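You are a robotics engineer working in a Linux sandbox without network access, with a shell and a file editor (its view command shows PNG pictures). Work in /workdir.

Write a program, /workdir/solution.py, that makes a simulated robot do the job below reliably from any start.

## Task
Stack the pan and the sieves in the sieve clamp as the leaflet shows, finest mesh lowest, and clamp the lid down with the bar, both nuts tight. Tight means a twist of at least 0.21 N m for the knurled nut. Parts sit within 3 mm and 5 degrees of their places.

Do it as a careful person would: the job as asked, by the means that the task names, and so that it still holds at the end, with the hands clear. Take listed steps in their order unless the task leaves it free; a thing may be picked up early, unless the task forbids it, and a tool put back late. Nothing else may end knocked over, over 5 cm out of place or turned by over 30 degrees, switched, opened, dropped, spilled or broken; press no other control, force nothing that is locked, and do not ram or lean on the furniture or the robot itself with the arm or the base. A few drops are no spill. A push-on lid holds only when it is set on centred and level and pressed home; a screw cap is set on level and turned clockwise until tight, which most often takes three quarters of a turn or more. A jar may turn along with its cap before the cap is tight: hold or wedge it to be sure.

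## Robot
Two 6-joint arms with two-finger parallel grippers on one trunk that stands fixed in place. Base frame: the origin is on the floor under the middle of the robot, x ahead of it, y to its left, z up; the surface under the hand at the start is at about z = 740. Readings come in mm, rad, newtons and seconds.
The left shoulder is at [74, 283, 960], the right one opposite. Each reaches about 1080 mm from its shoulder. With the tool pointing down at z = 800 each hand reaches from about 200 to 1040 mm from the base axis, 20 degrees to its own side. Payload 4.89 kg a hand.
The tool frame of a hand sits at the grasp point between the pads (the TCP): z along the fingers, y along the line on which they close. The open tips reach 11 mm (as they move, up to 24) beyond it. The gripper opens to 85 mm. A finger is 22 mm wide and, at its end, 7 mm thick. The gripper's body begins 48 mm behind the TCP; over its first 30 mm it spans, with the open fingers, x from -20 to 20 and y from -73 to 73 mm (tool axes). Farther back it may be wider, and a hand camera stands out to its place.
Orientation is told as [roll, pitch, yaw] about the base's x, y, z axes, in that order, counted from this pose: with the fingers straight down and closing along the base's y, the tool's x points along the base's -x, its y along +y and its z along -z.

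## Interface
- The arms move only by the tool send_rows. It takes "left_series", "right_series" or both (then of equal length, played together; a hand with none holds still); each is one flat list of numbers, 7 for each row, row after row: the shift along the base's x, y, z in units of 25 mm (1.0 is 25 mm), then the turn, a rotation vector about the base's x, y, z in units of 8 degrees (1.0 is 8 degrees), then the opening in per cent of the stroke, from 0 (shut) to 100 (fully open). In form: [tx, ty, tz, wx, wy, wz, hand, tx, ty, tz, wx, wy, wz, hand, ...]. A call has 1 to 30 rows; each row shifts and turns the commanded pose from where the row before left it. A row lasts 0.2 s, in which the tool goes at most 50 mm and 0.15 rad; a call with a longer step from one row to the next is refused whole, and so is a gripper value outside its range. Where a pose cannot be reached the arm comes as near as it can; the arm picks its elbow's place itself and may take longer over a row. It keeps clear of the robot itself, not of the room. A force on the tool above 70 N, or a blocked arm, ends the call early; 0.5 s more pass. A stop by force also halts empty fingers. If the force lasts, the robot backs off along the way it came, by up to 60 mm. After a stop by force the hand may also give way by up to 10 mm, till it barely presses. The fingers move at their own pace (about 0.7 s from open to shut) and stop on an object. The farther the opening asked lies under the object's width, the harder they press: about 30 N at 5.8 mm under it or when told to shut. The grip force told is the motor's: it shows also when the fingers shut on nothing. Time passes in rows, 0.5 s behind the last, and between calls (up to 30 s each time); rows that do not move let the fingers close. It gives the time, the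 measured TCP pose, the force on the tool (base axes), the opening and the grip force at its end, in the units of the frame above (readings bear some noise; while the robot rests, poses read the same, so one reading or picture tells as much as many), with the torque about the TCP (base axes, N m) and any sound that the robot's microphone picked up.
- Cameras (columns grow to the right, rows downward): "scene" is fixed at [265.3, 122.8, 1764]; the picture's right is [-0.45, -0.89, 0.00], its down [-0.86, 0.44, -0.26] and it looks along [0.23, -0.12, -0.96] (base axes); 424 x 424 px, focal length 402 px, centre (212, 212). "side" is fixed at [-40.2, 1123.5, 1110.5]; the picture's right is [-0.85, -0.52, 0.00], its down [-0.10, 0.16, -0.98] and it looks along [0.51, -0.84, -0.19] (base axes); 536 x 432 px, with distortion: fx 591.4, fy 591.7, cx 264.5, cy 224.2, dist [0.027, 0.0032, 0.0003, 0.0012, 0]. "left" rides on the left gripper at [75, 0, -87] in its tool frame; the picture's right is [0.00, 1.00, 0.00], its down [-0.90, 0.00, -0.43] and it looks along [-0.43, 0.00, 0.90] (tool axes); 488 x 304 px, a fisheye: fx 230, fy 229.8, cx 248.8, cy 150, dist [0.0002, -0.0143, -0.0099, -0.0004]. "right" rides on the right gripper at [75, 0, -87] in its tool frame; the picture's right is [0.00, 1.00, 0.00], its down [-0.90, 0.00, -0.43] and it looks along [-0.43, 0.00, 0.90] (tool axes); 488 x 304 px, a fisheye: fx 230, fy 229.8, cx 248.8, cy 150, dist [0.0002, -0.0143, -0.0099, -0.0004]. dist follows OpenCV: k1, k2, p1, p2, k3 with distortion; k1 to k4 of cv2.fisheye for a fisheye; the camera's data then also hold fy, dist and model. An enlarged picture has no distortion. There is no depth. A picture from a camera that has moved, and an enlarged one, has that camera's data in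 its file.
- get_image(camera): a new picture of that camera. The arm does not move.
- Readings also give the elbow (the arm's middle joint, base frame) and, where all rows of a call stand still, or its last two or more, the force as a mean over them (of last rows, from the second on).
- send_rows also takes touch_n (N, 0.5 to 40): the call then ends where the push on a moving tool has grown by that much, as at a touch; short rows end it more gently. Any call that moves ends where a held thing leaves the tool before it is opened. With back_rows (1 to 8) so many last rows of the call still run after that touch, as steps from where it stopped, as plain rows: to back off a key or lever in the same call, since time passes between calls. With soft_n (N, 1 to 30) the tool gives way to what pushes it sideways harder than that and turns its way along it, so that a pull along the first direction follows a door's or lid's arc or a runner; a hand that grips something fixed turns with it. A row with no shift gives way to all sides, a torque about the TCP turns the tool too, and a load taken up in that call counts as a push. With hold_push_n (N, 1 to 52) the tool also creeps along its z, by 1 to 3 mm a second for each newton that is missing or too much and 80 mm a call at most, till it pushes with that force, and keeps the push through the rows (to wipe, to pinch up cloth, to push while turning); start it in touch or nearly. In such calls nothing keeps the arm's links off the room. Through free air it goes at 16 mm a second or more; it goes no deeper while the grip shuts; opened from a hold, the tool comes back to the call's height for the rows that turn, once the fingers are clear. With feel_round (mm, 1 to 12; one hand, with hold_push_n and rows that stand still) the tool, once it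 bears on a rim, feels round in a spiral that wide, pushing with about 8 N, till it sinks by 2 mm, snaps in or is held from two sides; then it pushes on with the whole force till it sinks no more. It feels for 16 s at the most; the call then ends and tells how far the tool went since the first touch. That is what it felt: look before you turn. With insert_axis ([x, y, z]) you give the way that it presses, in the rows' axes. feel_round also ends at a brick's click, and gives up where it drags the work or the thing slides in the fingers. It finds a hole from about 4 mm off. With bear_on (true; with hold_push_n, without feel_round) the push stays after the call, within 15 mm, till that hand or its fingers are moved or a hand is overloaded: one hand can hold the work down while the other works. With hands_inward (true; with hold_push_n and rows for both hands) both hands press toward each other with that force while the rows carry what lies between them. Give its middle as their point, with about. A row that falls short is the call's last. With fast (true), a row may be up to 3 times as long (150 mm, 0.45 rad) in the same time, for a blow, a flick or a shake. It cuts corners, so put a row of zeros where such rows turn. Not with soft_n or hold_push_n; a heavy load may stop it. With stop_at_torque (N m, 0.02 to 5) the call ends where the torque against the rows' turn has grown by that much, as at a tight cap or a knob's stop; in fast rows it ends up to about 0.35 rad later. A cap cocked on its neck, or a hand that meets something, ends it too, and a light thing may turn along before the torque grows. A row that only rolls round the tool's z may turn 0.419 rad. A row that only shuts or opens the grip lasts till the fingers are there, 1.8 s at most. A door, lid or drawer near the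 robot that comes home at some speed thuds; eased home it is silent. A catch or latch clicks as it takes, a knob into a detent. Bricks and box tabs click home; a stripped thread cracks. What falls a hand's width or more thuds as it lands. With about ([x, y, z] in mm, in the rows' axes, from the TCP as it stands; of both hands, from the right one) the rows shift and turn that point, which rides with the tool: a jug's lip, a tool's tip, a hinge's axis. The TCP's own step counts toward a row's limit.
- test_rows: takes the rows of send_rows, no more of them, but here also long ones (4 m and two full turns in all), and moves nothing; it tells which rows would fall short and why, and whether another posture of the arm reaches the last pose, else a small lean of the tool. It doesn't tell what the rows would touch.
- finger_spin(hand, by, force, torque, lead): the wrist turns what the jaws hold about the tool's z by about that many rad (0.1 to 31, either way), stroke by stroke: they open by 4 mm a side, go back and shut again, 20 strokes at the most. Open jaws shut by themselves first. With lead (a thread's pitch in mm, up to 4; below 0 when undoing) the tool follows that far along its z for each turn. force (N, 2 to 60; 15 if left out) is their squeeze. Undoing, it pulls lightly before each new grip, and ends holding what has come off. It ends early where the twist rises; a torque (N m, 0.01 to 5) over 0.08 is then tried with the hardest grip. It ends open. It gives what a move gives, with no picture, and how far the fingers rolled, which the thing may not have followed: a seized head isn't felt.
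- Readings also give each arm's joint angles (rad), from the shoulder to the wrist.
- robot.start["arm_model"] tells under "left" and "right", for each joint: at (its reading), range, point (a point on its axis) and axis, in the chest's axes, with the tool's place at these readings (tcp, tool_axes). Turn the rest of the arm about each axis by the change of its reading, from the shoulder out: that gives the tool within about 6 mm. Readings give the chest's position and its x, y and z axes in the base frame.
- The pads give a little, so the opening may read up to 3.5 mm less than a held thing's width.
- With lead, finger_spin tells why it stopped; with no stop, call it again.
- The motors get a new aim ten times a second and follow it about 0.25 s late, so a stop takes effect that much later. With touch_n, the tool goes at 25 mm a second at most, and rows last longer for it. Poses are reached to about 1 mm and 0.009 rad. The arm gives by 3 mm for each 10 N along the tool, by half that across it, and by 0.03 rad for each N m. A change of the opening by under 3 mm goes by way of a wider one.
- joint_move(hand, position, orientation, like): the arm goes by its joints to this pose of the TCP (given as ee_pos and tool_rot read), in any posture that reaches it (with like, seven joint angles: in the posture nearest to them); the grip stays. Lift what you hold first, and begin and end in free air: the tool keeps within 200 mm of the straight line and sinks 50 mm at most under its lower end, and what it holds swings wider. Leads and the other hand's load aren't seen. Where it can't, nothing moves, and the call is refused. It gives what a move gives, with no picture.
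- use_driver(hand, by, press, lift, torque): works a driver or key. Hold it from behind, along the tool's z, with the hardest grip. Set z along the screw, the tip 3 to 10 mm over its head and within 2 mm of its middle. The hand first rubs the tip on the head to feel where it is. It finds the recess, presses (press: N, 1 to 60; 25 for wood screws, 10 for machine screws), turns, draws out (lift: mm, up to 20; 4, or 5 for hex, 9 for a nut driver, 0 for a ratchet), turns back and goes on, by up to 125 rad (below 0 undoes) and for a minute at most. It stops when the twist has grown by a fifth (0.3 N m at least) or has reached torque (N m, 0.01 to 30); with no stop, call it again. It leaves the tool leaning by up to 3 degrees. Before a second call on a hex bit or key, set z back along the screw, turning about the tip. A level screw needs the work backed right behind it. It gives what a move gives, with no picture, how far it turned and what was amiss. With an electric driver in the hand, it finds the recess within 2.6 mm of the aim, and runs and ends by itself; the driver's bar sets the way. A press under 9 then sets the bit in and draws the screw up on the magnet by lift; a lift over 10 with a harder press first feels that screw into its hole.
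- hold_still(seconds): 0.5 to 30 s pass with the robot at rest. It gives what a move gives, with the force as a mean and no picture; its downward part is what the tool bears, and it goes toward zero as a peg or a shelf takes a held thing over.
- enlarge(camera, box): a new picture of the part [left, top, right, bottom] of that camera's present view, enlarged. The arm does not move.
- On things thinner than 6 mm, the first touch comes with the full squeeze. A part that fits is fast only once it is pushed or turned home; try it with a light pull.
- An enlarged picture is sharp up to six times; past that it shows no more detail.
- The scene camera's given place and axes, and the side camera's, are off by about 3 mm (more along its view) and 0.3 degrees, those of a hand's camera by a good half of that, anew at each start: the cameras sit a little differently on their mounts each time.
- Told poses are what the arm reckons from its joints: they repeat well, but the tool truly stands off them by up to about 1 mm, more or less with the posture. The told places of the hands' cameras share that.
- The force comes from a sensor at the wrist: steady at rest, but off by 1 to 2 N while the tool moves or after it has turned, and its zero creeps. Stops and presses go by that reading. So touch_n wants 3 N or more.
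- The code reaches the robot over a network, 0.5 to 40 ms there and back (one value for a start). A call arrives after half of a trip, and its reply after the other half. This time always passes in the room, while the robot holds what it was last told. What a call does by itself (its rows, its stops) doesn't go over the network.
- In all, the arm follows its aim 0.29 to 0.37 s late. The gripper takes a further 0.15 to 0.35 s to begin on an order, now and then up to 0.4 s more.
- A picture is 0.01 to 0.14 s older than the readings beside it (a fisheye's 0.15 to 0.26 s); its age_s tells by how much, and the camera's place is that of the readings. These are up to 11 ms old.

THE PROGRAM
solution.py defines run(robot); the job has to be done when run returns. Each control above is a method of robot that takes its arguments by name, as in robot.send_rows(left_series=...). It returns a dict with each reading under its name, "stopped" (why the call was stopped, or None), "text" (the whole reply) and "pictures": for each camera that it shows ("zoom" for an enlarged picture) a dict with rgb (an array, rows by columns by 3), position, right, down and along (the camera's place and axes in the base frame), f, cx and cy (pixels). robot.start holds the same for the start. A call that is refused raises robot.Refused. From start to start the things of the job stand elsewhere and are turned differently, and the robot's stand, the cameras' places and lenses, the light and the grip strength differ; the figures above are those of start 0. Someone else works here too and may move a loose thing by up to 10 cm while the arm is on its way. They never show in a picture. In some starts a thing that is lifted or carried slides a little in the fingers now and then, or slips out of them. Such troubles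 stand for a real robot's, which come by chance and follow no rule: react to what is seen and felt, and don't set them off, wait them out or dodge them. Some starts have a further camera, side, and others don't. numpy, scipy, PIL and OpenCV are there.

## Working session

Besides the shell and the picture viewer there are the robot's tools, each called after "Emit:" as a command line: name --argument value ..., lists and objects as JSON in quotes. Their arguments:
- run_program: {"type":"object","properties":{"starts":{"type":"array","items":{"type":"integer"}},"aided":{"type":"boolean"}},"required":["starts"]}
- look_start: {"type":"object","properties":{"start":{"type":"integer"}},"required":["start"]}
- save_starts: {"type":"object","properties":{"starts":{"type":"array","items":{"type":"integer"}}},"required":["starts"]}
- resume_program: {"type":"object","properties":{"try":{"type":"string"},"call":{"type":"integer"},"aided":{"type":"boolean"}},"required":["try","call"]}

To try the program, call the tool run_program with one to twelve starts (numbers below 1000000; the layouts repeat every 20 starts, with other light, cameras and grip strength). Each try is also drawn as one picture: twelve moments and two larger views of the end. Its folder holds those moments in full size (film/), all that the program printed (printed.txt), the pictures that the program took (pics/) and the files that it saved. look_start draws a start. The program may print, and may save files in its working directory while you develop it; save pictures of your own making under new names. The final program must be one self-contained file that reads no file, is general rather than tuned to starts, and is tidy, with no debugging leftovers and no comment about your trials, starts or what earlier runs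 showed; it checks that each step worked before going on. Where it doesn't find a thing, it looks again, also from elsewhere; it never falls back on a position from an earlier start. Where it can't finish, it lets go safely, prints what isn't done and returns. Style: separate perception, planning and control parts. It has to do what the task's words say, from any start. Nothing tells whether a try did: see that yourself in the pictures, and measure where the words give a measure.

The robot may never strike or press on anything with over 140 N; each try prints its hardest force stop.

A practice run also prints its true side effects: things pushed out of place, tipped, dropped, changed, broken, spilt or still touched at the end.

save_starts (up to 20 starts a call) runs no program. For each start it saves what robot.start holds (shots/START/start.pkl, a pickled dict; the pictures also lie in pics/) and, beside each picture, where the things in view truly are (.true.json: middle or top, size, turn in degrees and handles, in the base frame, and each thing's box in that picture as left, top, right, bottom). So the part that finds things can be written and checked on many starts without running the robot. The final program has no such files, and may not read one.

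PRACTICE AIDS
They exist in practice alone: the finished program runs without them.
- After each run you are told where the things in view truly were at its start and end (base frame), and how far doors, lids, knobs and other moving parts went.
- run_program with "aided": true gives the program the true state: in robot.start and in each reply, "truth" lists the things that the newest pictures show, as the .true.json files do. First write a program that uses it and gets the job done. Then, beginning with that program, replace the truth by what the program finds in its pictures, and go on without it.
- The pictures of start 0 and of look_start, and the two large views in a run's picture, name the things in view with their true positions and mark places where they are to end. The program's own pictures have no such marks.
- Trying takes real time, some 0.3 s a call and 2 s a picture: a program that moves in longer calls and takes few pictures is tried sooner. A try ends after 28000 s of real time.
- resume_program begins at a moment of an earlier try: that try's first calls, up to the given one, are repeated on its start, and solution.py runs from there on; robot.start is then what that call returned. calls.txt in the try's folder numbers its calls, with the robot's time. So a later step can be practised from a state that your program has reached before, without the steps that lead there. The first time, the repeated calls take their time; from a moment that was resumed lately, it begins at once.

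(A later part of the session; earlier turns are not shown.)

```bash
cd /workdir && cat src/30_fit.py src/40_survey.py
```

```text
# ======================================================================================
# Perception: fitting shapes to pictures
# ======================================================================================

def sample(image, uv):
    """Image values at sub-pixel places uv (..., 2)."""
    flat = uv.reshape(-1, 2).astype(np.float32)
    grid = np.zeros((-(-len(flat) // 512) * 512, 2), np.float32)
    grid[:len(flat)] = flat
    values = cv2.remap(image, grid.reshape(-1, 512, 2), None, cv2.INTER_LINEAR)
    return values.reshape(len(grid), -1)[:len(flat)].reshape(uv.shape[:-1] + image.shape[2:])


def blur(image, sigma):
    return cv2.GaussianBlur(image, (0, 0), sigma)


def edge_field(tone):
    """The edge direction at each pixel, as a vector at twice its angle whose length tends to one."""
    gx, gy = (cv2.Sobel(tone, cv2.CV_32F, dx, dy) / 8 for dx, dy in ((1, 0), (0, 1)))
    xx, yy, xy = (gx * gx).sum(2), (gy * gy).sum(2), (gx * gy).sum(2)
    energy = xx + yy
    floor = max(8 * np.median(energy[energy > 0]), 0.02 ** 2)
    return np.dstack([xx - yy, 2 * xy]) / (energy + floor)[..., None]


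def told_camera(picture):
    axes = np.column_stack([picture[name] for name in ("right", "down", "along")])
    return Frame(np.array(picture["position"], float), Rotation.from_matrix(axes).as_matrix())


class View:
    """A picture with its camera. `blockers` are the (shape, frame) pairs that may hide things in it."""

    def __init__(self, picture, camera=None, blockers=()):
        self.rgb = picture["rgb"]
        self.camera = camera or told_camera(picture)
        self.focal = np.array([picture["f"], picture.get("fy", picture["f"])])
        self.centre = np.array([picture["cx"], picture["cy"]]) - 0.5
        self.fisheye = picture["dist"] if picture.get("model") == "fisheye" else None
        self.size = np.array(self.rgb.shape[1::-1])
        self.blockers = list(blockers)
        self.smooth = blur(self.rgb.astype(np.float32) + 25, 0.8)
        self.tone = np.log(self.smooth)
        self.grey = np.percentile(self.tone[::8, ::8].reshape(-1, 3), 70, axis=0)
        self.field = edge_field(self.tone)

    def within(self, frame):
        """This view in the axes of a frame."""
        view = copy.copy(self)
        view.camera = frame.inverse() @ self.camera
        view.blockers = [(shape, frame.inverse() @ place) for shape, place in self.blockers]
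        return view

    def project(self, points):
        local = self.camera.to_local(points)
        flat = local[..., :2] / np.maximum(local[..., 2:], 1e-3)
        if self.fisheye is not None:
            radius = np.maximum(np.linalg.norm(flat, axis=-1, keepdims=True), 1e-9)
            angle = np.minimum(np.arctan(radius), 1.3)
            flat = flat / radius * angle * np.polyval([*self.fisheye[::-1], 1], angle ** 2)
        return self.centre + self.focal * flat

    def scale(self, point):
        """Pixels to the millimetre at this point."""
        return self.focal[0] / max(self.camera.to_local(point)[2], 1.0)

    def shows(self, points, border=3):
        uv = self.project(points)
        seen = ((uv > border) & (uv < self.size - 1 - border)).all(1)
        for shape, frame in self.blockers:
            seen &= ~shape.hides(frame.to_local(points), frame.to_local(self.camera.p), 1.0)
        return seen

    def edges(self, shape, frame, border=3):
        """The shape's visible edge points in world axes, and the edges' normals in the picture."""
        points, ways = shape.edges(frame.to_local(self.camera.p))
        points, ways = frame.to_world(points), ways @ frame.R.T
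        seen = self.shows(points, border)
        points, ways = points[seen], ways[seen]
        along = unit(self.project(points + 0.1 * ways) - self.project(points))
        return points, along[:, ::-1] * [1, -1]


@dataclass
class Fit:
    frame: Frame
    support: float   # the share of the visible edge points at which the pictures have an edge
    count: int       # how many edge points were visible

    def good(self, support=0.65, count=30):
        return self.support >= support and self.count >= count


def leeway(xy=0.0, z=0.0, tilt=0.0, yaw=0.0):
    """How far a pose may be off: shifts along x, y, z and turns about them."""
    return np.array([xy, xy, z, tilt, tilt, yaw], float)


def edge_scores(shape, frame, views, steps, softness):
    """How well the edges match the pictures for each of many small steps from this frame."""
    total, count = np.zeros(len(steps)), 0
    turns = turn(steps[:, 3:])
    for view in views:
        points, normals = view.edges(shape, frame, -np.abs(steps[:, :3]).max() * view.scale(frame.p))
        stride = max(1, len(points) // 160)
        points, normals = points[::stride], normals[::stride]
        if len(points):
            moved = frame.p + steps[:, None, :3] + (points - frame.p) @ turns.transpose(0, 2, 1)
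            soft = blur(view.field, max(0.7, softness * view.scale(frame.p)))
            doubled = np.stack([normals[:, 0] ** 2 - normals[:, 1] ** 2, 2 * normals.prod(1)], 1)
            total += (sample(soft, view.project(moved)) * doubled).sum((1, 2))
            count += len(points)
    return total / max(count, 1)


def search(shape, frame, views, spread, rng):
    """The best match within the spread about a frame, by random steps that narrow down."""
    lever = np.array([1, 1, 1, *[np.linalg.norm(shape.edges(UP * 500)[0], axis=1).mean()] * 3])
    steps = rng.uniform(-1, 1, (1500 if spread.max() < 30 else 12000, 6)) * spread
    for softness in np.geomspace(max(1.6, spread.max() / 50), 0.3, 6):
        steps[0] = 0
        best = steps[np.argsort(-edge_scores(shape, frame, views, steps, softness))[:20]]
        frame = frame.nudged(best[0])
        jitter = np.minimum(spread / 2, 1.3 * softness / lever)
        steps = (best - best[0])[rng.integers(len(best), size=400)] + rng.normal(size=(400, 6)) * jitter
    return frame


def edge_offsets(view, uv, normals, reach):
    """For each point, how far along its normal the likeliest edge lies (pixels), and how clear it is."""
    offsets = np.arange(-np.ceil(reach) - 2, np.ceil(reach) + 2.1, 0.5)
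    line = uv[:, None] + offsets[:, None] * normals[:, None]
    along = (normals[:, ::-1] * [1, -1])[:, None]
    profile = np.mean([sample(view.smooth, line + k * along) for k in (-2, -1, 0, 1, 2)], 0)
    slope = np.linalg.norm((profile[:, 2:] - profile[:, :-2]) / profile.mean(1, keepdims=True), axis=2)
    before, middle, after = slope[:, :-2], slope[:, 1:-1], slope[:, 2:]
    offsets = offsets[2:-2]
    clear = np.where((middle >= before) & (middle > after), middle / (middle + 0.03), 0)
    rows, best = np.arange(len(uv)), (clear * np.exp(-2 * (offsets / reach) ** 2)).argmax(1)
    a, b, c = before[rows, best], middle[rows, best], after[rows, best]
    fine = np.clip(0.25 * (a - c) / np.minimum(a - 2 * b + c, -1e-9), -0.25, 0.25)
    return offsets[best] + fine, clear[rows, best]


def refine(shape, frame, views, expected, spread):
    """Robust least squares on the distances to the nearest edges, weakly drawn to the expected frame."""
    free = spread > 0
    probes = np.diag([0.1] * 3 + [0.001] * 3)[free]
    support = np.zeros(0)
    for reach in (2.0, 1.5, 1.2, 0.9, 0.7, 0.7, 0.7):
        rates, errors, weights, matches = [], [], [], []
        for view in views:
            points, normals = view.edges(shape, frame)
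            if not len(points):
                continue
            uv, scale = view.project(points), view.scale(frame.p)
            pixels = max(reach * scale, 2.5 * reach)
            offset, clear = edge_offsets(view, uv, normals, pixels)
            local = frame.to_local(points)
            rates.append(np.stack([((view.project(frame.nudged(probe).to_world(local)) - uv) * normals).sum(1)
                                   / probe.sum() for probe in probes], 1))
            errors.append(offset)
            weights.append(clear ** 2 * np.maximum(1 - (offset / pixels) ** 2, 0) ** 2)
            matches.append((np.abs(offset) < max(0.5 * scale, 1.2)) & (clear > 0.3))
        if not rates:
            break
        rates, errors, weights, support = map(np.concatenate, (rates, errors, weights, matches))
        prior = 4 / spread[free] ** 2
        step = np.zeros(6)
        step[free] = np.linalg.solve(rates.T @ (rates * weights[:, None]) + np.diag(prior),
                                     rates.T @ (weights * errors) + prior * frame.step_to(expected)[free])
        frame = frame.nudged(step)
    return Fit(frame, support.mean() if len(support) else 0.0, len(support))


def fit_shape(shape, frame, views, spread, tries=2):
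    """Where the shape stands, within about the spread of this frame."""
    rng = np.random.default_rng(0)
    starts = [frame] + [search(shape, frame, views, spread, rng) for _ in range(tries)]
    fits = [refine(shape, start, views, frame, spread) for start in starts]
    return max(fits, key=lambda fit: fit.support + 0.04 * (fit is fits[0]))


def fit_part(kind, frame, views):
    """Where a loose part lies near this frame, and in which of the ways in which it can lie."""
    turnable = bool(kind.period or frame.tilt > TOPPLED_TILT)
    spread = leeway(xy=16, z=9, tilt=0.1 if kind is SIEVE_KIND else 0.3, yaw=0.1 * turnable)
    middle, fits = frame.raised(-kind.height / 2).p, [fit_shape(kind.shape, frame, views, spread)]
    for tilt, height in kind.rests if kind.toppled else ():
        aslant = 0 < tilt < np.pi
        for yaw in np.arange(8 if aslant else 1) * np.pi / 4:
            R = turn(heading(yaw) * tilt)
            lying = Frame(np.append(middle[:2] + R[:2, 2] * kind.height / 2, TABLE_Z + TRAY_FLOOR / 2 + height), R)
            fits.append(fit_shape(kind.shape, lying, views, leeway(xy=16, z=5, tilt=0.05, yaw=0.4 * aslant), tries=1))

    def evidence(fit):
        score = edge_scores(kind.shape, fit.frame, views, np.zeros((1, 6)), 0.2)[0]
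        return fit.count * (score - 0.3) + 4 * (fit is fits[0])

    return max(fits, key=evidence)


def sight(shape, frame, view):
    """How far a mark stands to the side of where it is expected; None if it is not made out near there."""
    fit = fit_shape(shape, frame, [view], leeway(xy=4))
    offset = fit.frame.p - frame.p
    return offset if fit.good(0.55, 20) and np.linalg.norm(offset) < 5 else None



# ======================================================================================
# Perception: finding the things on the table
# ======================================================================================

class Plan:
    """The edges and colours that some views show on a level plane, on a grid whose rows run along x."""

    def __init__(self, views, low, high, z, cell=2.0):
        self.cell = cell
        self.points = np.stack(np.broadcast_arrays(
            np.arange(low[0], high[0], cell)[:, None], np.arange(low[1], high[1], cell), z), -1)
        self.field = np.zeros((*self.points.shape[:2], 2), np.float32)
        self.colours = np.zeros(self.points.shape, np.float32)
        coarse, cover = self.points[::3, ::3], np.zeros(self.points.shape[:2], np.float32)
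        for view in views:
            seen = view.shows(coarse.reshape(-1, 3)).reshape(coarse.shape[:2]).astype(np.uint8)
            seen = cv2.resize(cv2.erode(seen, np.ones((2, 2))), self.field.shape[1::-1]) > 0
            if seen.any():
                box = tuple(slice(index.min(), index.max() + 1) for index in seen.nonzero())
                pixels = cell * view.scale(self.points[seen].mean(0))
                tone = sample(blur(view.tone, 0.3 * pixels), view.project(self.points[box]))
                self.field[box] += edge_field(tone) * seen[box][..., None]
                self.colours[seen] = tone[seen[box]] - view.grey
                cover += seen
        self.field = blur(self.field / np.maximum(cover, 1)[..., None], 0.7)

    def match(self, shape, yaw):
        """For each cell, how well the shape's edges are met with the shape standing there."""
        points, ways = (values @ turn(UP * yaw).T for values in shape.edges(UP * 1e4))
        level = np.abs(ways[:, 2]) < 0.5
        cells, ways = np.round(points[level, :2] / self.cell).astype(int), ways[level]
        half = np.abs(cells).max(0)
        kernel = np.zeros((*(2 * half + 1), 2), np.float32)
        doubled = np.stack([ways[:, 0] ** 2 - ways[:, 1] ** 2, -2 * ways[:, 0] * ways[:, 1]], 1)
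        np.add.at(kernel, tuple((cells + half).T), doubled / len(cells))
        return sum(cv2.filter2D(self.field[..., i], -1, kernel[..., i], borderType=cv2.BORDER_CONSTANT)
                   for i in (0, 1))

    def candidates(self, shape, yaws, apart, count):
        """The best matches as (score, frame), no two of them nearer than `apart`."""
        scores = np.array([self.match(shape, yaw) for yaw in yaws])
        return [(score, Frame.upright(*self.points[i, j], yaws[scores[:, i, j].argmax()]))
                for score, i, j in self.peaks(scores.max(0), apart, count)]

    def peaks(self, scores, apart, count):
        """The highest scores as (score, row, column), no two of them nearer than `apart`."""
        scores, found = scores.astype(np.float32), []
        for _ in range(count):
            i, j = np.unravel_index(scores.argmax(), scores.shape)
            found.append((scores[i, j], i, j))
            cv2.circle(scores, (int(j), int(i)), int(apart / self.cell), -1, -1)
        return found


def colour_of(kind, frame, views):
    """A thing's log colour against the grey of its surroundings, or None if it is not in view."""
    points, readings = frame.to_world(kind.patches), []
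    for view in views:
        seen = points[view.shows(points)]
        if len(seen):
            readings.append(sample(view.tone, view.project(seen)) - view.grey)
    return np.median(np.vstack(readings), 0) if readings else None


def colour_mismatch(name, colour):
    """How unlike this thing's colour a reading is; 0.4 lies between the two nearest sieves."""
    if colour is None:
        return 9.0
    chroma = colour @ np.array([[1, -1, 0], np.array([1, 1, -2]) / np.sqrt(3)]).T
    chroma = unit(chroma) * np.clip((np.linalg.norm(chroma, axis=-1, keepdims=True) - 0.1) / 0.13, 0, 1)
    hue, brightness = COLOURS[name]
    expected = 0 if hue is None else heading(hue * DEG)[:2]
    return np.hypot(np.linalg.norm(chroma - expected, axis=-1), 0.5 * (colour.mean(-1) - brightness))


def has_colour(name, frame, views):
    """Whether what stands there looks like this thing, and like no other of its kind."""
    colour = colour_of(KINDS[name], frame, views)
    best = min(colour_mismatch(other, colour) for other in KINDS if KINDS[other] is KINDS[name])
    return colour_mismatch(name, colour) <= min(best, 0.45)


def find_table(views):
    return Plan(views, (100, -1100), (1400, 1100), TABLE_Z, 4.0).candidates(TABLE, [0], 30, 1)[0][1]


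def find_leaflet(view, table):
    back = table @ Frame(np.array([205.0, 0, 2]), LEAFLET_LEAN)
    fit = fit_shape(LEAFLET, back, [view], np.array([90, 330, 1, 0, 0, 0.14]))
    return fit.frame if fit.good(0.7, 100) else None


def is_apart(point, places, distance):
    return all(np.hypot(*(point - place)[:2]) > distance for place in places)


def find_things(names, views, table, taken):
    """The frames of those of the named things that the views show, away from the taken places."""
    found = {}
    for kind in dict.fromkeys(KINDS[name] for name in names):
        wanted = [name for name in names if KINDS[name] is kind]
        ground = TABLE_Z + (TRAY_FLOOR / 2 if wanted[0] in PARTS else 0)
        plan = Plan(views, table.p - TABLE_HALF, table.p + TABLE_HALF, ground + kind.height)
        yaws = np.arange(-kind.period / 2, kind.period / 2, 4.5 / kind.radius) if kind.period else [0.0]
        places = [] if kind is TRAY_KIND else [*taken, *(frame.p for frame in found.values())]
        spread = leeway(xy=12, yaw=0.05 * bool(kind.period))
        fits = [fit_shape(kind.shape, frame, views, spread, tries=1)
                for score, frame in plan.candidates(kind.shape, yaws, min(kind.radius, 60), len(wanted) + 9)
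                if score > kind.least_support - 0.1 and is_apart(frame.p, places, min(0.6 * kind.radius, 30))]
        fits = [fit for fit in fits if fit.good(kind.least_support, 20)]
        colours = [colour_of(kind, fit.frame, views) for fit in fits]
        mismatch = np.array([[colour_mismatch(name, colour) for colour in colours] for name in wanted])
        cost = np.where(mismatch < 0.35, mismatch - [fit.support for fit in fits], 9)
        found.update({wanted[i]: fits[j].frame for i, j in zip(*linear_sum_assignment(cost)) if cost[i, j] < 9})
    return found


def find_blots(name, views, table, taken):
    """Frames at the largest patches of a part's colour away from the taken places; it may lie there toppled."""
    kind = KINDS[name]
    plan = Plan(views, table.p - TABLE_HALF, table.p + TABLE_HALF, TABLE_Z + kind.width / 2)
    alike = colour_mismatch(name, plan.colours) < (0.2 if COLOURS[name][0] is None else 0.4)
    shares = blur(alike.astype(np.float32), kind.width / 2 / plan.cell)
    points = [plan.points[i, j] for share, i, j in plan.peaks(shares, kind.width, 8) if share > 0.06]
    return [Frame.upright(x, y, TABLE_Z + kind.height) for x, y, z in points if is_apart((x, y, z), taken, 30)][:3]


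def turned_to_labels(frame, view):
    """A sieve's frame turned so that its white labels lie on its y axis; unchanged if its wall is hidden."""
    spokes = ring(1.0, 0.0, 360)
    wall = frame.to_world([38.2 * spokes - UP * depth for depth in (2, 6, 7.5, 10, 12.5, 15, 16, 19.5)])
    facing = (spokes * unit(frame.to_local(view.camera.p) * [1, 1, 0] - 38 * spokes)).sum(1)
    weight = np.clip(facing - 0.2, 0, 0.5) * view.shows(wall[0]) * view.shows(wall[-1])
    if weight.sum() < 15:
        return frame
    whiteness = sample(view.tone, view.project(wall)).min(2)
    contrast = np.sort(whiteness[1:-1], 0)[-2] - whiteness[[0, -1]].min(0)
    angles, yaws = np.arange(360) * DEG, np.arange(-90, 90) * DEG
    labelled = np.abs(wrap(angles - yaws[:, None] - np.pi / 2, np.pi)) < LABEL_SPAN / 2
    score = labelled @ (weight * np.clip((contrast - 0.25) / 0.1, -1, 1))
    return frame.spun(yaws[np.argmax(score - np.abs(yaws))])
```

```bash
cd /workdir && cat src/50_planning.py src/60_hand.py
```

```text
# ======================================================================================
# Planning
# ======================================================================================

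class Bench:
    """What is known of the table, which stands in a corner of the room, and of the things on it."""

    def __init__(self, table):
        self.table = table
        self.leaflet = None
        self.frames = {}    # the loose things whose places are known
        self.surveyed = {}  # those known only from the scene camera, as it saw them
        self.stacked = []   # the parts that are in the clamp
        self.setbacks = 0   # in the step that is under way
        self.rng = np.random.default_rng(0)

    def whim(self):
        """A random merit that grows with the setbacks, so that a step is not tried again in the same way."""
        return 3 * self.setbacks * self.rng.normal()

    def note(self, name, frame):
        """Enter a place measured from near by. It also tells how far the scene camera is off there."""
        seen = self.surveyed.pop(name, None)
        if seen and frame.tilt < TOPPLED_TILT:
            error = (frame.p - seen.p) * [1, 1, 0]
            self.frames.update({other: place.shifted(error) for other, place in self.surveyed.items()})
        self.frames[name] = frame

    def seat(self, name):
        return self.frames["clamp"] @ SEATS[name]

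    def is_seated(self, name):
        """Whether a part lies on its seat; a nut may be anywhere along the thread."""
        error = self.seat(name).inverse() @ self.frames[name]
        if name in NUTS:
            return np.linalg.norm(error.p + UP * NUT_TRAVEL / 2) < 8 and error.tilt < 8 * DEG
        return np.linalg.norm(error.p) < 3 and error.tilt < 4 * DEG

    def rod_tip(self, point):
        """The shape and the frame of the tip of the rod that is nearer to this point."""
        side = np.sign(self.frames["clamp"].to_local(point)[0]) or 1
        shape = ROD_TIP_IN_BAR if "bar" in self.stacked else ROD_TIP
        return shape, self.frames["clamp"] @ Frame.upright(side * ROD_X, 0, ROD_HEIGHT)

    def taken_places(self):
        return [frame.p for name, frame in self.frames.items() if name not in TRAYS]

    def loaded_clamp(self):
        """The clamp's shape with what is in it."""
        load = [replace(solid, z0=solid.z0 + SEATS[name].p[2], z1=solid.z1 + SEATS[name].p[2],
                        x=SEATS[name].p[0]) for name in self.stacked for solid in KINDS[name].shape.solids]
        return replace(CLAMP, solids=CLAMP.solids + load)

    def shape(self, name):
        return self.loaded_clamp() if name == "clamp" else KINDS[name].shape

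    def blockers(self, but):
        """The tall things that may hide others in a picture."""
        tall = [(LEAFLET, self.leaflet)] if self.leaflet else []
        if "clamp" in self.frames and but != "clamp":
            tall.append((self.loaded_clamp(), self.frames["clamp"]))
        return tall

    def obstacles(self, but=()):
        """(solid, frame, weight): a distance from the solid counts that many times."""
        far, side, _ = TABLE_HALF
        found = [(Solid((far, side), -40, 0), self.table, 8),
                 (Solid((168, 600), 0, 800), Frame.upright(0, 0, 0), 2),    # the robot's stand
                 (Solid((500, 3000), -740, 2000, x=far + 490), self.table, 1),
                 (Solid((3000, 500), -740, 2000, y=-side - 497), self.table, 1)]
        if self.leaflet:
            found.append((LEAFLET_BULK, self.leaflet, 0.7))
        else:
            found.append((Solid((120, side), 0, 270, x=far - 120), self.table, 1))
        if "clamp" not in self.frames:
            found.append((Solid((far - 110, side), 0, 215, x=110), self.table, 1))
        for name, frame in self.frames.items():
            if name in TRAYS:
                floor, *rims = TRAY.solids
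                found += [(floor, frame, 8)] + [(rim, frame, 1) for rim in rims]
            elif name not in but:
                found += [(solid, frame, 1) for solid in self.shape(name).solids]
        return found

    def travel_obstacles(self):
        """The obstacles, and the layer over the table in which a loose thing may lie unnoticed."""
        return self.obstacles() + [(Solid(TABLE_HALF[:2], 0, 36), self.table, 2)]

    def free_spots(self, kind):
        """Points of the bare table with room for a thing of this kind and the fingers round it."""
        room = kind.radius + 45
        axes = (np.arange(-half + room, half - room, 30) for half in TABLE_HALF[:2])
        spots = self.table.to_world([(x, y, 0) for x, y in itertools.product(*axes)])
        gaps = [solid.distance(frame.to_local(spots)) for solid, frame, _ in self.obstacles()[1:]]
        return spots[np.min(gaps, 0) > room]


def gripper_balls(opening):
    """Balls (x, y, z, radius) that fill the gripper, in its own frame."""
    tip, pad = -tip_reach(opening), opening / 2
    balls = [(0, 0, 85, 38), (0, 0, 125, 40), (0, 0, 165, 40), (0, 0, 205, 42),
             (-81, 0, 100, 22), (-52, 0, 110, 18), (38, 0, 100, 22)]
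    for side in (-1, 1):
        balls += [(x, side * (pad + 3.5), tip + 3.5, 3.5) for x in (-8, 0, 8)]
        balls += [(x, side * (pad + 6.5), tip + z, 7) for x in (-4.5, 4.5) for z in (13, 24, 35)]
        balls += [(0, side * (pad + 16), tip + 52, 15), (0, side * 60, 58, 16), (0, side * 55, 82, 18)]
        balls += [(x, side * (pad / 2 + 10), tip + 62, 13) for x in (-8, 8)]
    return np.array(balls, float)


def closing_balls(kind):
    """Balls that fill what the gripper sweeps as it shuts on a thing, and a margin inside its pads."""
    shut = gripper_balls(kind.width)
    inside = shut - np.outer(np.sign(shut[:, 1]), [0, 7, 0, 0])
    return np.vstack([gripper_balls(kind.opening), shut, inside[inside[:, 3] < 4]])


def load_balls(kind, hold):
    """Balls that stand for a held thing."""
    points = hold.to_world(kind.shape.edges(-UP * 1e4)[0][::4])
    return np.column_stack([points, np.full(len(points), 5.0)])


class Arm:
    """The kinematics of one arm, with its elbow up."""
    STRETCH_MARGIN, FOLD_LIMIT, ROLL_LIMIT = 8.0, 2.75, 2.95

    def __init__(self, model, chest):
        base, shoulder, _, elbow, first, second, _ = chest.to_world(model["point"])
        to_tcp, across = chest.to_world(model["tcp"]) - second, chest.R @ model["axis"][1]
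        self.base = base
        self.shoulder_offset, self.forearm_offset, self.tool_offset = ([shoulder, first, second] - base) @ across
        self.upper = np.linalg.norm(np.cross(elbow - shoulder, across))
        self.fore = np.linalg.norm(np.cross(first - elbow, across))
        self.wrist = abs(to_tcp @ chest.R @ model["axis"][5])
        self.tool = np.sqrt(to_tcp @ to_tcp - self.wrist ** 2)
        self.neighbour = []     # the other arm at rest, as obstacles

    def azimuth(self, wrists):
        d = wrists - self.base
        reach = np.maximum(np.hypot(d[..., 0], d[..., 1]), abs(self.tool_offset))
        return np.arctan2(d[..., 1], d[..., 0]) - np.arcsin(self.tool_offset / reach)

    def unwound_yaw(self, pose):
        """The pose's yaw, in the turn in which the wrist's roll can take it."""
        azimuth = self.azimuth(pose.raised(self.tool).p)
        return azimuth + wrap(pose.yaw - azimuth)

    def posture(self, p, R):
        """For each of many poses, whether it can be reached, and balls that fill the arm from the shoulder on."""
        wrist = p + self.tool * R[:, :, 2]
        azimuth = self.azimuth(wrist)
        radial = np.stack([np.cos(azimuth), np.sin(azimuth), 0 * azimuth], 1)
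        across = np.cross(UP, radial)
        outward = unit(np.cross(across, R[:, :, 2]))
        second = wrist - self.wrist * outward
        first = second + (self.forearm_offset - self.tool_offset) * across
        out, up = ((first - self.base) * radial).sum(1), first[:, 2] - self.base[2]
        span = np.hypot(out, up)
        fold = np.arccos(np.clip((span ** 2 - self.upper ** 2 - self.fore ** 2) / (2 * self.upper * self.fore), -1, 1))
        lift = np.arctan2(up, out) + np.arctan2(self.fore * np.sin(fold), self.upper + self.fore * np.cos(fold))
        link = self.upper * (np.cos(lift)[:, None] * radial + np.sin(lift)[:, None] * UP)
        elbow = self.base + link + self.forearm_offset * across
        roll = np.arctan2((R[:, :, 1] * outward).sum(1), (R[:, :, 0] * outward).sum(1))
        reachable = ((span < self.upper + self.fore - self.STRETCH_MARGIN) & (fold < self.FOLD_LIMIT)
                     & (np.abs(roll) < self.ROLL_LIMIT) & (out > 40))
        outboard = -np.sign(self.tool_offset) * across
        balls = [(self.base + self.shoulder_offset * across + link * share, 65) for share in (0, 0.33, 0.67, 1)]
        balls += [(elbow + (first - elbow) * share, 45) for share in np.linspace(0.15, 0.9, 6)]
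        balls += [(elbow + 5 * outboard, 62), (first + 10 * outboard, 45), ((first + second) / 2, 45),
                  (second - 15 * outward, 48), (second + 45 * outward, 45), (wrist + 12 * R[:, :, 2], 48)]
        return reachable, np.stack([np.column_stack([c, np.full(len(p), r)]) for c, r in balls], 1)

    def as_obstacles(self, pose):
        """What the other arm has to keep off while this one is at a pose."""
        balls = self.posture(pose.p[None], pose.R[None])[1][0]
        links = [(Solid(radius + 20, -radius - 20, radius + 20), Frame(np.array(centre)), 1) for *centre, radius in balls[:4]]
        return links + [(Solid((45, 70), -10, 290), pose, 1)]

    def sweep(self, start, goal, stride=15.0, swing=0.15):
        """Positions and orientations along the way from one pose to another, both included."""
        a, b = (np.array([*pose.p, *lean_to(pose.axis)[:2], self.unwound_yaw(pose)]) for pose in (start, goal))
        count = int(max(np.linalg.norm((b - a)[:3]) / stride, np.linalg.norm((b - a)[3:]) / swing)) + 2
        way = np.linspace(a, b, count)
        return way[:, :3], turn(way[:, 3:] * [1, 1, 0]) @ turn(way[:, 3:] * UP)


class Planner:
    """Judges poses and ways for one arm, with the gripper and its load given as balls."""
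    AMPLE, OUT_OF_REACH, SHOULDER_RADIUS = 30.0, -1e4, 92.0

    def __init__(self, arm, body, obstacles):
        self.arm, self.body, self.obstacles = arm, body, obstacles + arm.neighbour

    def clearances(self, p, R):
        """The room round the arm at each pose, up to what is ample; far below zero out of reach."""
        reachable, arm = self.arm.posture(p, R)
        if not reachable.all():
            return np.where(reachable, 0.0, self.OUT_OF_REACH)
        hand = p[:, None] + self.body[:, :3] @ R.transpose(0, 2, 1)
        room = np.full(len(p), self.AMPLE)
        for joint in (self.arm.base, arm[:, :1, :3]):
            gaps = np.linalg.norm(hand - joint, axis=2) - self.body[:, 3] - self.SHOULDER_RADIUS
            room = np.minimum(room, gaps.min(1))
        centres = np.concatenate([hand, arm[..., :3]], 1)
        radii = np.concatenate([self.body[:, 3], arm[0, :, 3]])
        middles = centres.mean(0)
        extents = np.linalg.norm(centres - middles, axis=2).max(0) + radii
        for solid, frame, weight in self.obstacles:
            near = (solid.distance(frame.to_local(middles)) - extents) * weight < self.AMPLE
            if near.any():
                gaps = solid.distance(frame.to_local(centres[:, near])) - radii[near]
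                room = np.minimum(room, weight * gaps.min(1))
        return room

    def clearance(self, start, goal=None):
        """The least room at a pose, or on the straight way between two."""
        return self.clearances(*self.arm.sweep(start, goal or start)).min()

    def detours(self, pose):
        """Poses over this one, and nearer to or farther from the arm's base, by which it may be left or reached."""
        inward = unit((self.arm.base - pose.p) * [1, 1, 0])
        heights = [pose.p[2]] + [z for z in TABLE_Z + np.array([120, 180, 235, 275, 320]) if z > pose.p[2] + 15]
        poses = [pose.shifted(UP * (z - pose.p[2]) + inward * pull) for z in heights for pull in (0, 90, 220, -140)]
        return poses + [via.levelled() for via in poses if pose.tilt > 0.1]

    def route(self, start, goal):
        """The corners of a short and roomy way from start to goal, or None."""
        rooms = [self.clearance(start), self.clearance(goal)]
        least = min([5.0] + [room for room in rooms if room > self.OUT_OF_REACH]) - 1
        if rooms[1] < 0:
            return None

        def cost(a, b):
            p, R = self.arm.sweep(a, b)
            room = self.clearances(p[1:], R[1:])
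            if room.min() < least:
                return np.inf
            return np.linalg.norm(b.p - a.p) + 0.5 * ((self.AMPLE - room) ** 2).sum()

        exits = [(cost(start, via) if i else 0, via) for i, via in enumerate(self.detours(start))]
        entries = [(cost(via, goal) if i else 0, via) for i, via in enumerate(self.detours(goal))]
        pairs = [(out + into, np.linalg.norm(b.p - a.p), a, b) for out, a in exits for into, b in entries]
        best, corners = np.inf, None
        for ends, distance, a, b in sorted(pairs, key=lambda pair: pair[0] + pair[1]):
            if ends + distance >= best:
                break
            total = ends + cost(a, b)
            if total < best:
                best, corners = total, [a, b, goal]
        return corners


APPROACH = 45.0         # the height of the straight way in to a grasp or down to the table
DRAG_OVERLAP = 10.0     # by which the fingers are narrower than a part that they press on
STEEPEST_GRASP, STEEPEST_RELEASE = 49 * DEG, 56 * DEG


def approach_to(pose):
    """The pose from which the hand goes straight along its fingers to this one."""
    return pose.raised(APPROACH / pose.axis[2])


def grasp_holds(kind, lean=0.0, depth=None):
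    """The frames that a thing may have in the hand, the hand leaning about the pads' line."""
    depth, aside = (depth or kind.grip_depths[0]) - 6 * abs(np.sin(lean)), -5.6 * np.sin(lean)
    if np.cos(lean) < 0:    # it lies on its top, and only a corner of each pad gets down beside it
        depth, aside = 4.2, 10.6 * np.sin(lean)
    grasp = Frame(-UP * depth, turn([0, lean, 0])) @ Frame.upright(aside, 0, tip_reach(kind.width))
    yaws = (0, np.pi) if kind.period else np.arange(36) * 10 * DEG
    return [grasp.inverse().spun(yaw) for yaw in yaws]


def entry_over(bench, name, pose):
    """The pose over a placing pose at which the part clears the rods."""
    gap = 35 if name in NUTS else 14
    return pose.shifted(UP * (ROD_HEIGHT + gap + KINDS[name].height - SEATS[name].p[2]))


def best_placing(bench, arm, name, hold):
    """(clearance, pose) of the hand that puts a part, held like this, on its seat; None if it can't."""
    kind = KINDS[name]
    if hold.tilt > (kind.tilt_noise if name in NUTS else 16 * DEG):
        return None
    body = np.vstack([gripper_balls(kind.width), gripper_balls(kind.opening)])
    obstacles = bench.obstacles(but=[name, "clamp"])
    if kind is SIEVE_KIND:
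        obstacles += [(solid, bench.frames["clamp"], 1) for solid in RODS]
    planner = Planner(arm, body, obstacles)
    options = []
    for yaw in (0, np.pi) if kind in (SIEVE_KIND, BAR_KIND) else np.arange(8) * np.pi / 4:
        pose = bench.seat(name).spun(yaw) @ hold.inverse()
        room = planner.clearance(entry_over(bench, name, pose), pose)
        twist = abs(arm.unwound_yaw(pose) - arm.azimuth(pose.p))
        if room > 6:
            options.append((room - twist, pose))
    return max(options, key=lambda option: option[0], default=None)


def best_grasp(bench, arm, name, avoid=()):
    """(merit, hold) of the arm's best grasp of a loose part, or None.

    A grasp from which the part can go straight to its seat is worth more than any other.
    A toppled part is taken aslant, so that it can be set down a quarter turn nearer to upright.
    Grasps within 25 degrees of the poses to avoid are passed over.
    """
    kind, frame = KINDS[name], bench.frames[name]
    planner = Planner(arm, closing_balls(kind), bench.obstacles(but=[name]))
    leans = np.array([0, 10, 20, 30]) * DEG
    if frame.tilt > TOPPLED_TILT:
        leans = frame.tilt + np.array([-45, -30, 30]) * DEG
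    for lean in leans:
        options = []
        for hold, shallow in ((hold, depth != kind.grip_depths[0]) for depth in kind.grip_depths
                              for way in {lean, -lean} for hold in grasp_holds(kind, way, depth)):
            pose = frame @ hold.inverse()
            if pose.tilt > STEEPEST_GRASP or any(abs(wrap(pose.yaw - other.yaw, np.pi)) < 25 * DEG for other in avoid):
                continue
            room = planner.clearance(approach_to(pose), pose)
            if room > 0.5 and planner.clearance(pose, pose.shifted(UP * APPROACH)) > 0:
                twist = abs(arm.unwound_yaw(pose) - arm.azimuth(pose.p))
                hides_labels = kind is SIEVE_KIND and abs(wrap(hold.yaw, np.pi)) < 25 * DEG
                merit = 3 * min(room, 12) - twist - 20 * hides_labels - 15 * shallow + bench.whim()
                placing = best_placing(bench, arm, name, hold) if room > 1.5 else None
                options.append((merit + (50 + min(placing[0], 20) if placing else 0), hold))
        if options:
            merit, hold = max(options, key=lambda option: option[0])
            return merit - 100 * lean, hold
    return None


def best_drag(bench, arm, name, arms):
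    """(pose, shift) by which the fingertips, pressed on a part, slide it to where it can be grasped."""
    kind, frame = KINDS[name], bench.frames[name]
    obstacles, opening = bench.obstacles(but=[name]), kind.width - DRAG_OVERLAP
    planner = Planner(arm, gripper_balls(opening), obstacles)
    top = frame.raised(max(solid.z1 for solid in kind.shape.solids) + tip_reach(opening))
    poses = [top.spun(hold.yaw).levelled() for hold in grasp_holds(kind)]
    flanks = load_balls(kind, frame.raised(3))[:, :3]

    def gap(shift):
        return min(weight * solid.distance(place.to_local(flanks + shift)).min() for solid, place, weight in obstacles)

    trial, least = copy.copy(bench), min(gap(0) - 0.5, 3)
    for distance in (20, 35, 55, 80):
        options = []
        for shift in ring(distance, 0, 16):
            if all(gap(share * shift) > least for share in np.linspace(0, 1, distance // 3)):
                trial.frames = {**bench.frames, name: frame.shifted(shift)}
                grasps = [grasp[0] for other in arms if (grasp := best_grasp(trial, other, name))]
                room, pose = max(((min(planner.clearance(pose.raised(APPROACH), pose),
                                       planner.clearance(pose, pose.shifted(shift))), pose) for pose in poses),
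                                 key=lambda option: option[0])
                if max(grasps, default=0) > 20 and room > 1:
                    options.append((max(grasps), pose, shift))
        if options:
            return max(options, key=lambda option: option[0])[1:]
    return None


def viewpoint(bench, arm, point):
    """A roomy pose from which the hand's camera looks obliquely at this point, or None."""
    planner = Planner(arm, gripper_balls(FULL_OPENING), bench.obstacles())
    options = []
    for height, back, twist in itertools.product((100, 170, 240), (70, 130), np.arange(-3, 4) * 0.7):
        yaw = arm.azimuth(point) + twist
        pose = Frame.upright(*(point + UP * height - back * heading(yaw)), yaw)
        eye = pose.to_world(CAMERA_PLACE)
        hidden = sum(shape.hides(frame.to_local(point + ring(40, 0, 12)), frame.to_local(eye), 0).mean()
                     for shape, frame in bench.blockers(but=None))
        room = planner.clearance(pose)
        if room > 8 and back < height + 20:
            options.append((room - 0.1 * (height + back) - 2 * abs(twist) - 100 * hidden + bench.whim(), pose))
    return max(options, key=lambda option: option[0], default=(0, None))[1]


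def resting_pose(bench, arm, name, hold, arms):
    """The pose in which the hand sets a held part on the bare table, as near to upright as it can."""
    kind, obstacles = KINDS[name], bench.obstacles(but=[name])
    planner = Planner(arm, gripper_balls(kind.opening), obstacles)
    takers = [Planner(other, gripper_balls(FULL_OPENING), obstacles) for other in arms]
    handy = bench.frames["clamp"].p - [180, 0, 0] if "clamp" in bench.frames else bench.table.p
    spots = sorted(bench.free_spots(kind), key=lambda spot: np.linalg.norm(spot - handy) + 5 * bench.whim())
    rests = [(tilt, height) for tilt, height in kind.rests
             if abs(hold.tilt - tilt) < STEEPEST_RELEASE and abs(wrap(tilt, np.pi / 2)) < DEG]   # not on a slant
    for (tilt, height), spot in itertools.product(rests, spots):
        if all(taker.clearance(Frame.upright(*(spot + UP * 120))) > 20 for taker in takers):
            for twist in (0, 0.8, -0.8, 1.6, -1.6):
                R = turn(UP * (arm.azimuth(spot) + twist)) @ turn(unit(lean_to(hold.axis)) * (tilt - hold.tilt))
                pose = Frame(spot + UP * height - R @ hold.p, R)
                if min(planner.clearance(end, pose) for end in (pose.shifted(UP * APPROACH), approach_to(pose))) > 3:
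                    return pose
    return None


# ======================================================================================
# Control: one hand
# ======================================================================================

class Setback(Exception):
    """A step did not work; it may be tried again."""


class Hand:
    """Moves one arm and takes its camera's pictures."""
    RESTS = {"left": Frame.upright(250, 500, 900, -np.pi / 2), "right": Frame.upright(250, -286, 900, np.pi / 2)}
    SETTLING_ROWS = 3
    STROKE = 1.2    # of one slow turn of a nut

    def __init__(self, robot, side):
        start = robot.start
        self.robot, self.side, self.reading = robot, side, start
        chest = Frame(np.array(start["chest position"]), np.array(start["chest axes"]).T)
        self.arm = Arm(start["arm_model"][side], chest)
        self.rest = self.RESTS[side]
        self.lens = View(start["pictures"][side])
        self.lens.camera = self.pose.inverse() @ self.lens.camera
        self.opening = FULL_OPENING
        self.load = None    # the name of the held part
        self.hold = None    # its frame in the hand

    @property
    def pose(self):
        angles = self.reading[self.side + "_tool_rot"]
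        return Frame(np.array(self.reading[self.side + "_ee_pos"]), Rotation.from_euler("xyz", angles).as_matrix())

    @property
    def width(self):
        return self.reading[self.side + "_width"]

    @property
    def torque(self):
        """About the vertical; positive while the hand turns something clockwise."""
        return self.reading[self.side + "_torque"][2]

    @property
    def held(self):
        return self.pose @ self.hold

    @property
    def eye(self):
        return self.pose.to_world(self.lens.camera.p)

    def body(self):
        balls = gripper_balls(self.width)
        return np.vstack([balls, load_balls(KINDS[self.load], self.hold)]) if self.load else balls

    def send(self, steps, **options):
        """Run steps of [shift, turn] as rows. Returns why the robot stopped early, if it did."""
        grip = 100 * self.opening / FULL_OPENING
        rows = [[*(step[:3] / 25), *(step[3:] / (8 * DEG)), grip] for step in steps]
        for first in range(0, len(rows), 30):
            series = [float(value) for row in rows[first:first + 30] for value in row]
            self.reading = self.robot.send_rows(**{self.side + "_series": series}, **options)
            if self.load and self.width < KINDS[self.load].width - 6:
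                name, self.load = self.load, None
                raise Setback(f"the {name} left the fingers")
            if self.reading["stopped"]:
                return self.reading["stopped"]
        return None

    def go(self, *corners, stride=40.0):
        """Go through these poses in straight lines, and come to rest at the last."""
        steps = []
        for start, goal in zip((self.pose, *corners), corners):
            p, R = self.arm.sweep(start, goal, stride, 0.13)
            turns = Rotation.from_matrix(R[1:] @ R[:-1].transpose(0, 2, 1)).as_rotvec()
            steps += [*np.hstack([np.diff(p, axis=0), turns]), np.zeros(6)]
        stopped = self.send(steps + [np.zeros(6)] * self.SETTLING_ROWS)
        if stopped:
            raise Setback(f"the {self.side} arm was stopped: {stopped}")

    def travel(self, goal, obstacles):
        """Go to a pose by a way that keeps off the obstacles."""
        for _ in range(3):
            corners = Planner(self.arm, self.body(), obstacles).route(self.pose, goal)
            if corners is None:
                raise Setback(f"the {self.side} arm has no free way")
            self.go(*corners)
            if self.is_at(goal):
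                return
        raise Setback(f"the {self.side} arm fell short")

    def is_at(self, pose):
        error = pose.inverse() @ self.pose
        return np.linalg.norm(error.p) < 4 and Rotation.from_matrix(error.R).magnitude() < 0.03

    def feel(self, shift, force):
        """Move slowly by this shift, or until the hand touches something with this force."""
        count = int(np.linalg.norm(shift) / 4) + 1
        self.send([np.append(shift / count, [0, 0, 0])] * count + [np.zeros(6)], touch_n=force)

    def press(self, force, shift=(0, 0, 0), **options):
        """Push along the fingers with this force, while sliding by the shift."""
        count = max(5, int(np.linalg.norm(shift) / 3))
        self.send([np.append(shift, [0, 0, 0]) / count] * count, hold_push_n=force, **options)

    def set_opening(self, opening):
        changed = opening != self.opening or abs(opening - self.width) > 2
        self.opening, self.load = opening, None
        if changed:
            self.send([np.zeros(6)])

    def picture(self, box):
        reply = self.robot.enlarge(camera=self.side, box=[int(side) for side in box])
        return reply["pictures"]["zoom"]

    def look(self, points, radius, blockers=()):
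        """An enlarged view of everything within this radius of the points."""
        around = np.reshape(points, (-1, 1, 3)) + radius * np.vstack([ring(1, 0, 12), UP, -UP])
        uv = self.lens.project(self.pose.to_local(around.reshape(-1, 3)))
        half = np.clip(np.ptp(uv, axis=0).max() / 2, 41, self.lens.size.min() / 2 - 1)
        middle = np.clip((uv.min(0) + uv.max(0)) / 2, half, self.lens.size - half)
        blockers = [*blockers, (gripper_shape(self.width), self.pose)]
        return View(self.picture([*(middle - half), *(middle + half)]), self.pose @ self.lens.camera, blockers)

    def calibrate(self):
        """Find how the camera sits on the hand from how the open fingers appear in its picture."""
        self.set_opening(FULL_OPENING)
        view = self.look(self.pose.raised(20).p, 55)
        view.blockers = []
        fit = fit_shape(OPEN_FINGERS, self.pose, [view], leeway(xy=4, z=6, tilt=0.006, yaw=0.006))
        if fit.good(0.7):
            self.lens.camera = fit.frame.inverse() @ view.camera
        return fit.good(0.7)

    def spin(self, angle, torque=None):
        """Screw down what is between the fingers. Returns how far they rolled, and whether it is tight."""
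        self.load, rolled = None, 0.0
        options = {"torque": torque} if torque else {}
        while angle - rolled > 0.3:
            self.reading = self.robot.finger_spin(hand=self.side, by=float(min(angle - rolled, 30)),
                                                  lead=THREAD_PITCH, **options)
            self.opening, stopped = self.width, self.reading["stopped"] or ""
            rolled += self.reading.get("fingers rolled", 0.0)
            if "twist" in stopped:
                return rolled, True
            if stopped or self.reading.get("fingers rolled", 0.0) < 0.05:
                raise Setback(f"the nut could not be turned: {stopped}")
        return rolled, False

    def twist(self, point, torque):
        """With the TCP at this point, shut and turn slowly clockwise. Returns whether that took this torque."""
        opening = self.opening
        self.go(Frame.upright(*point, self.arm.azimuth(point) + self.STROKE / 2))
        unloaded = self.torque
        self.set_opening(0)
        rise = max(torque - (self.torque - unloaded), 0.05)
        stopped = self.send([np.append([0, 0, 0], -UP * self.STROKE / 30)] * 30, stop_at_torque=rise)
        self.set_opening(opening)
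        return "torque" in (stopped or "")
```

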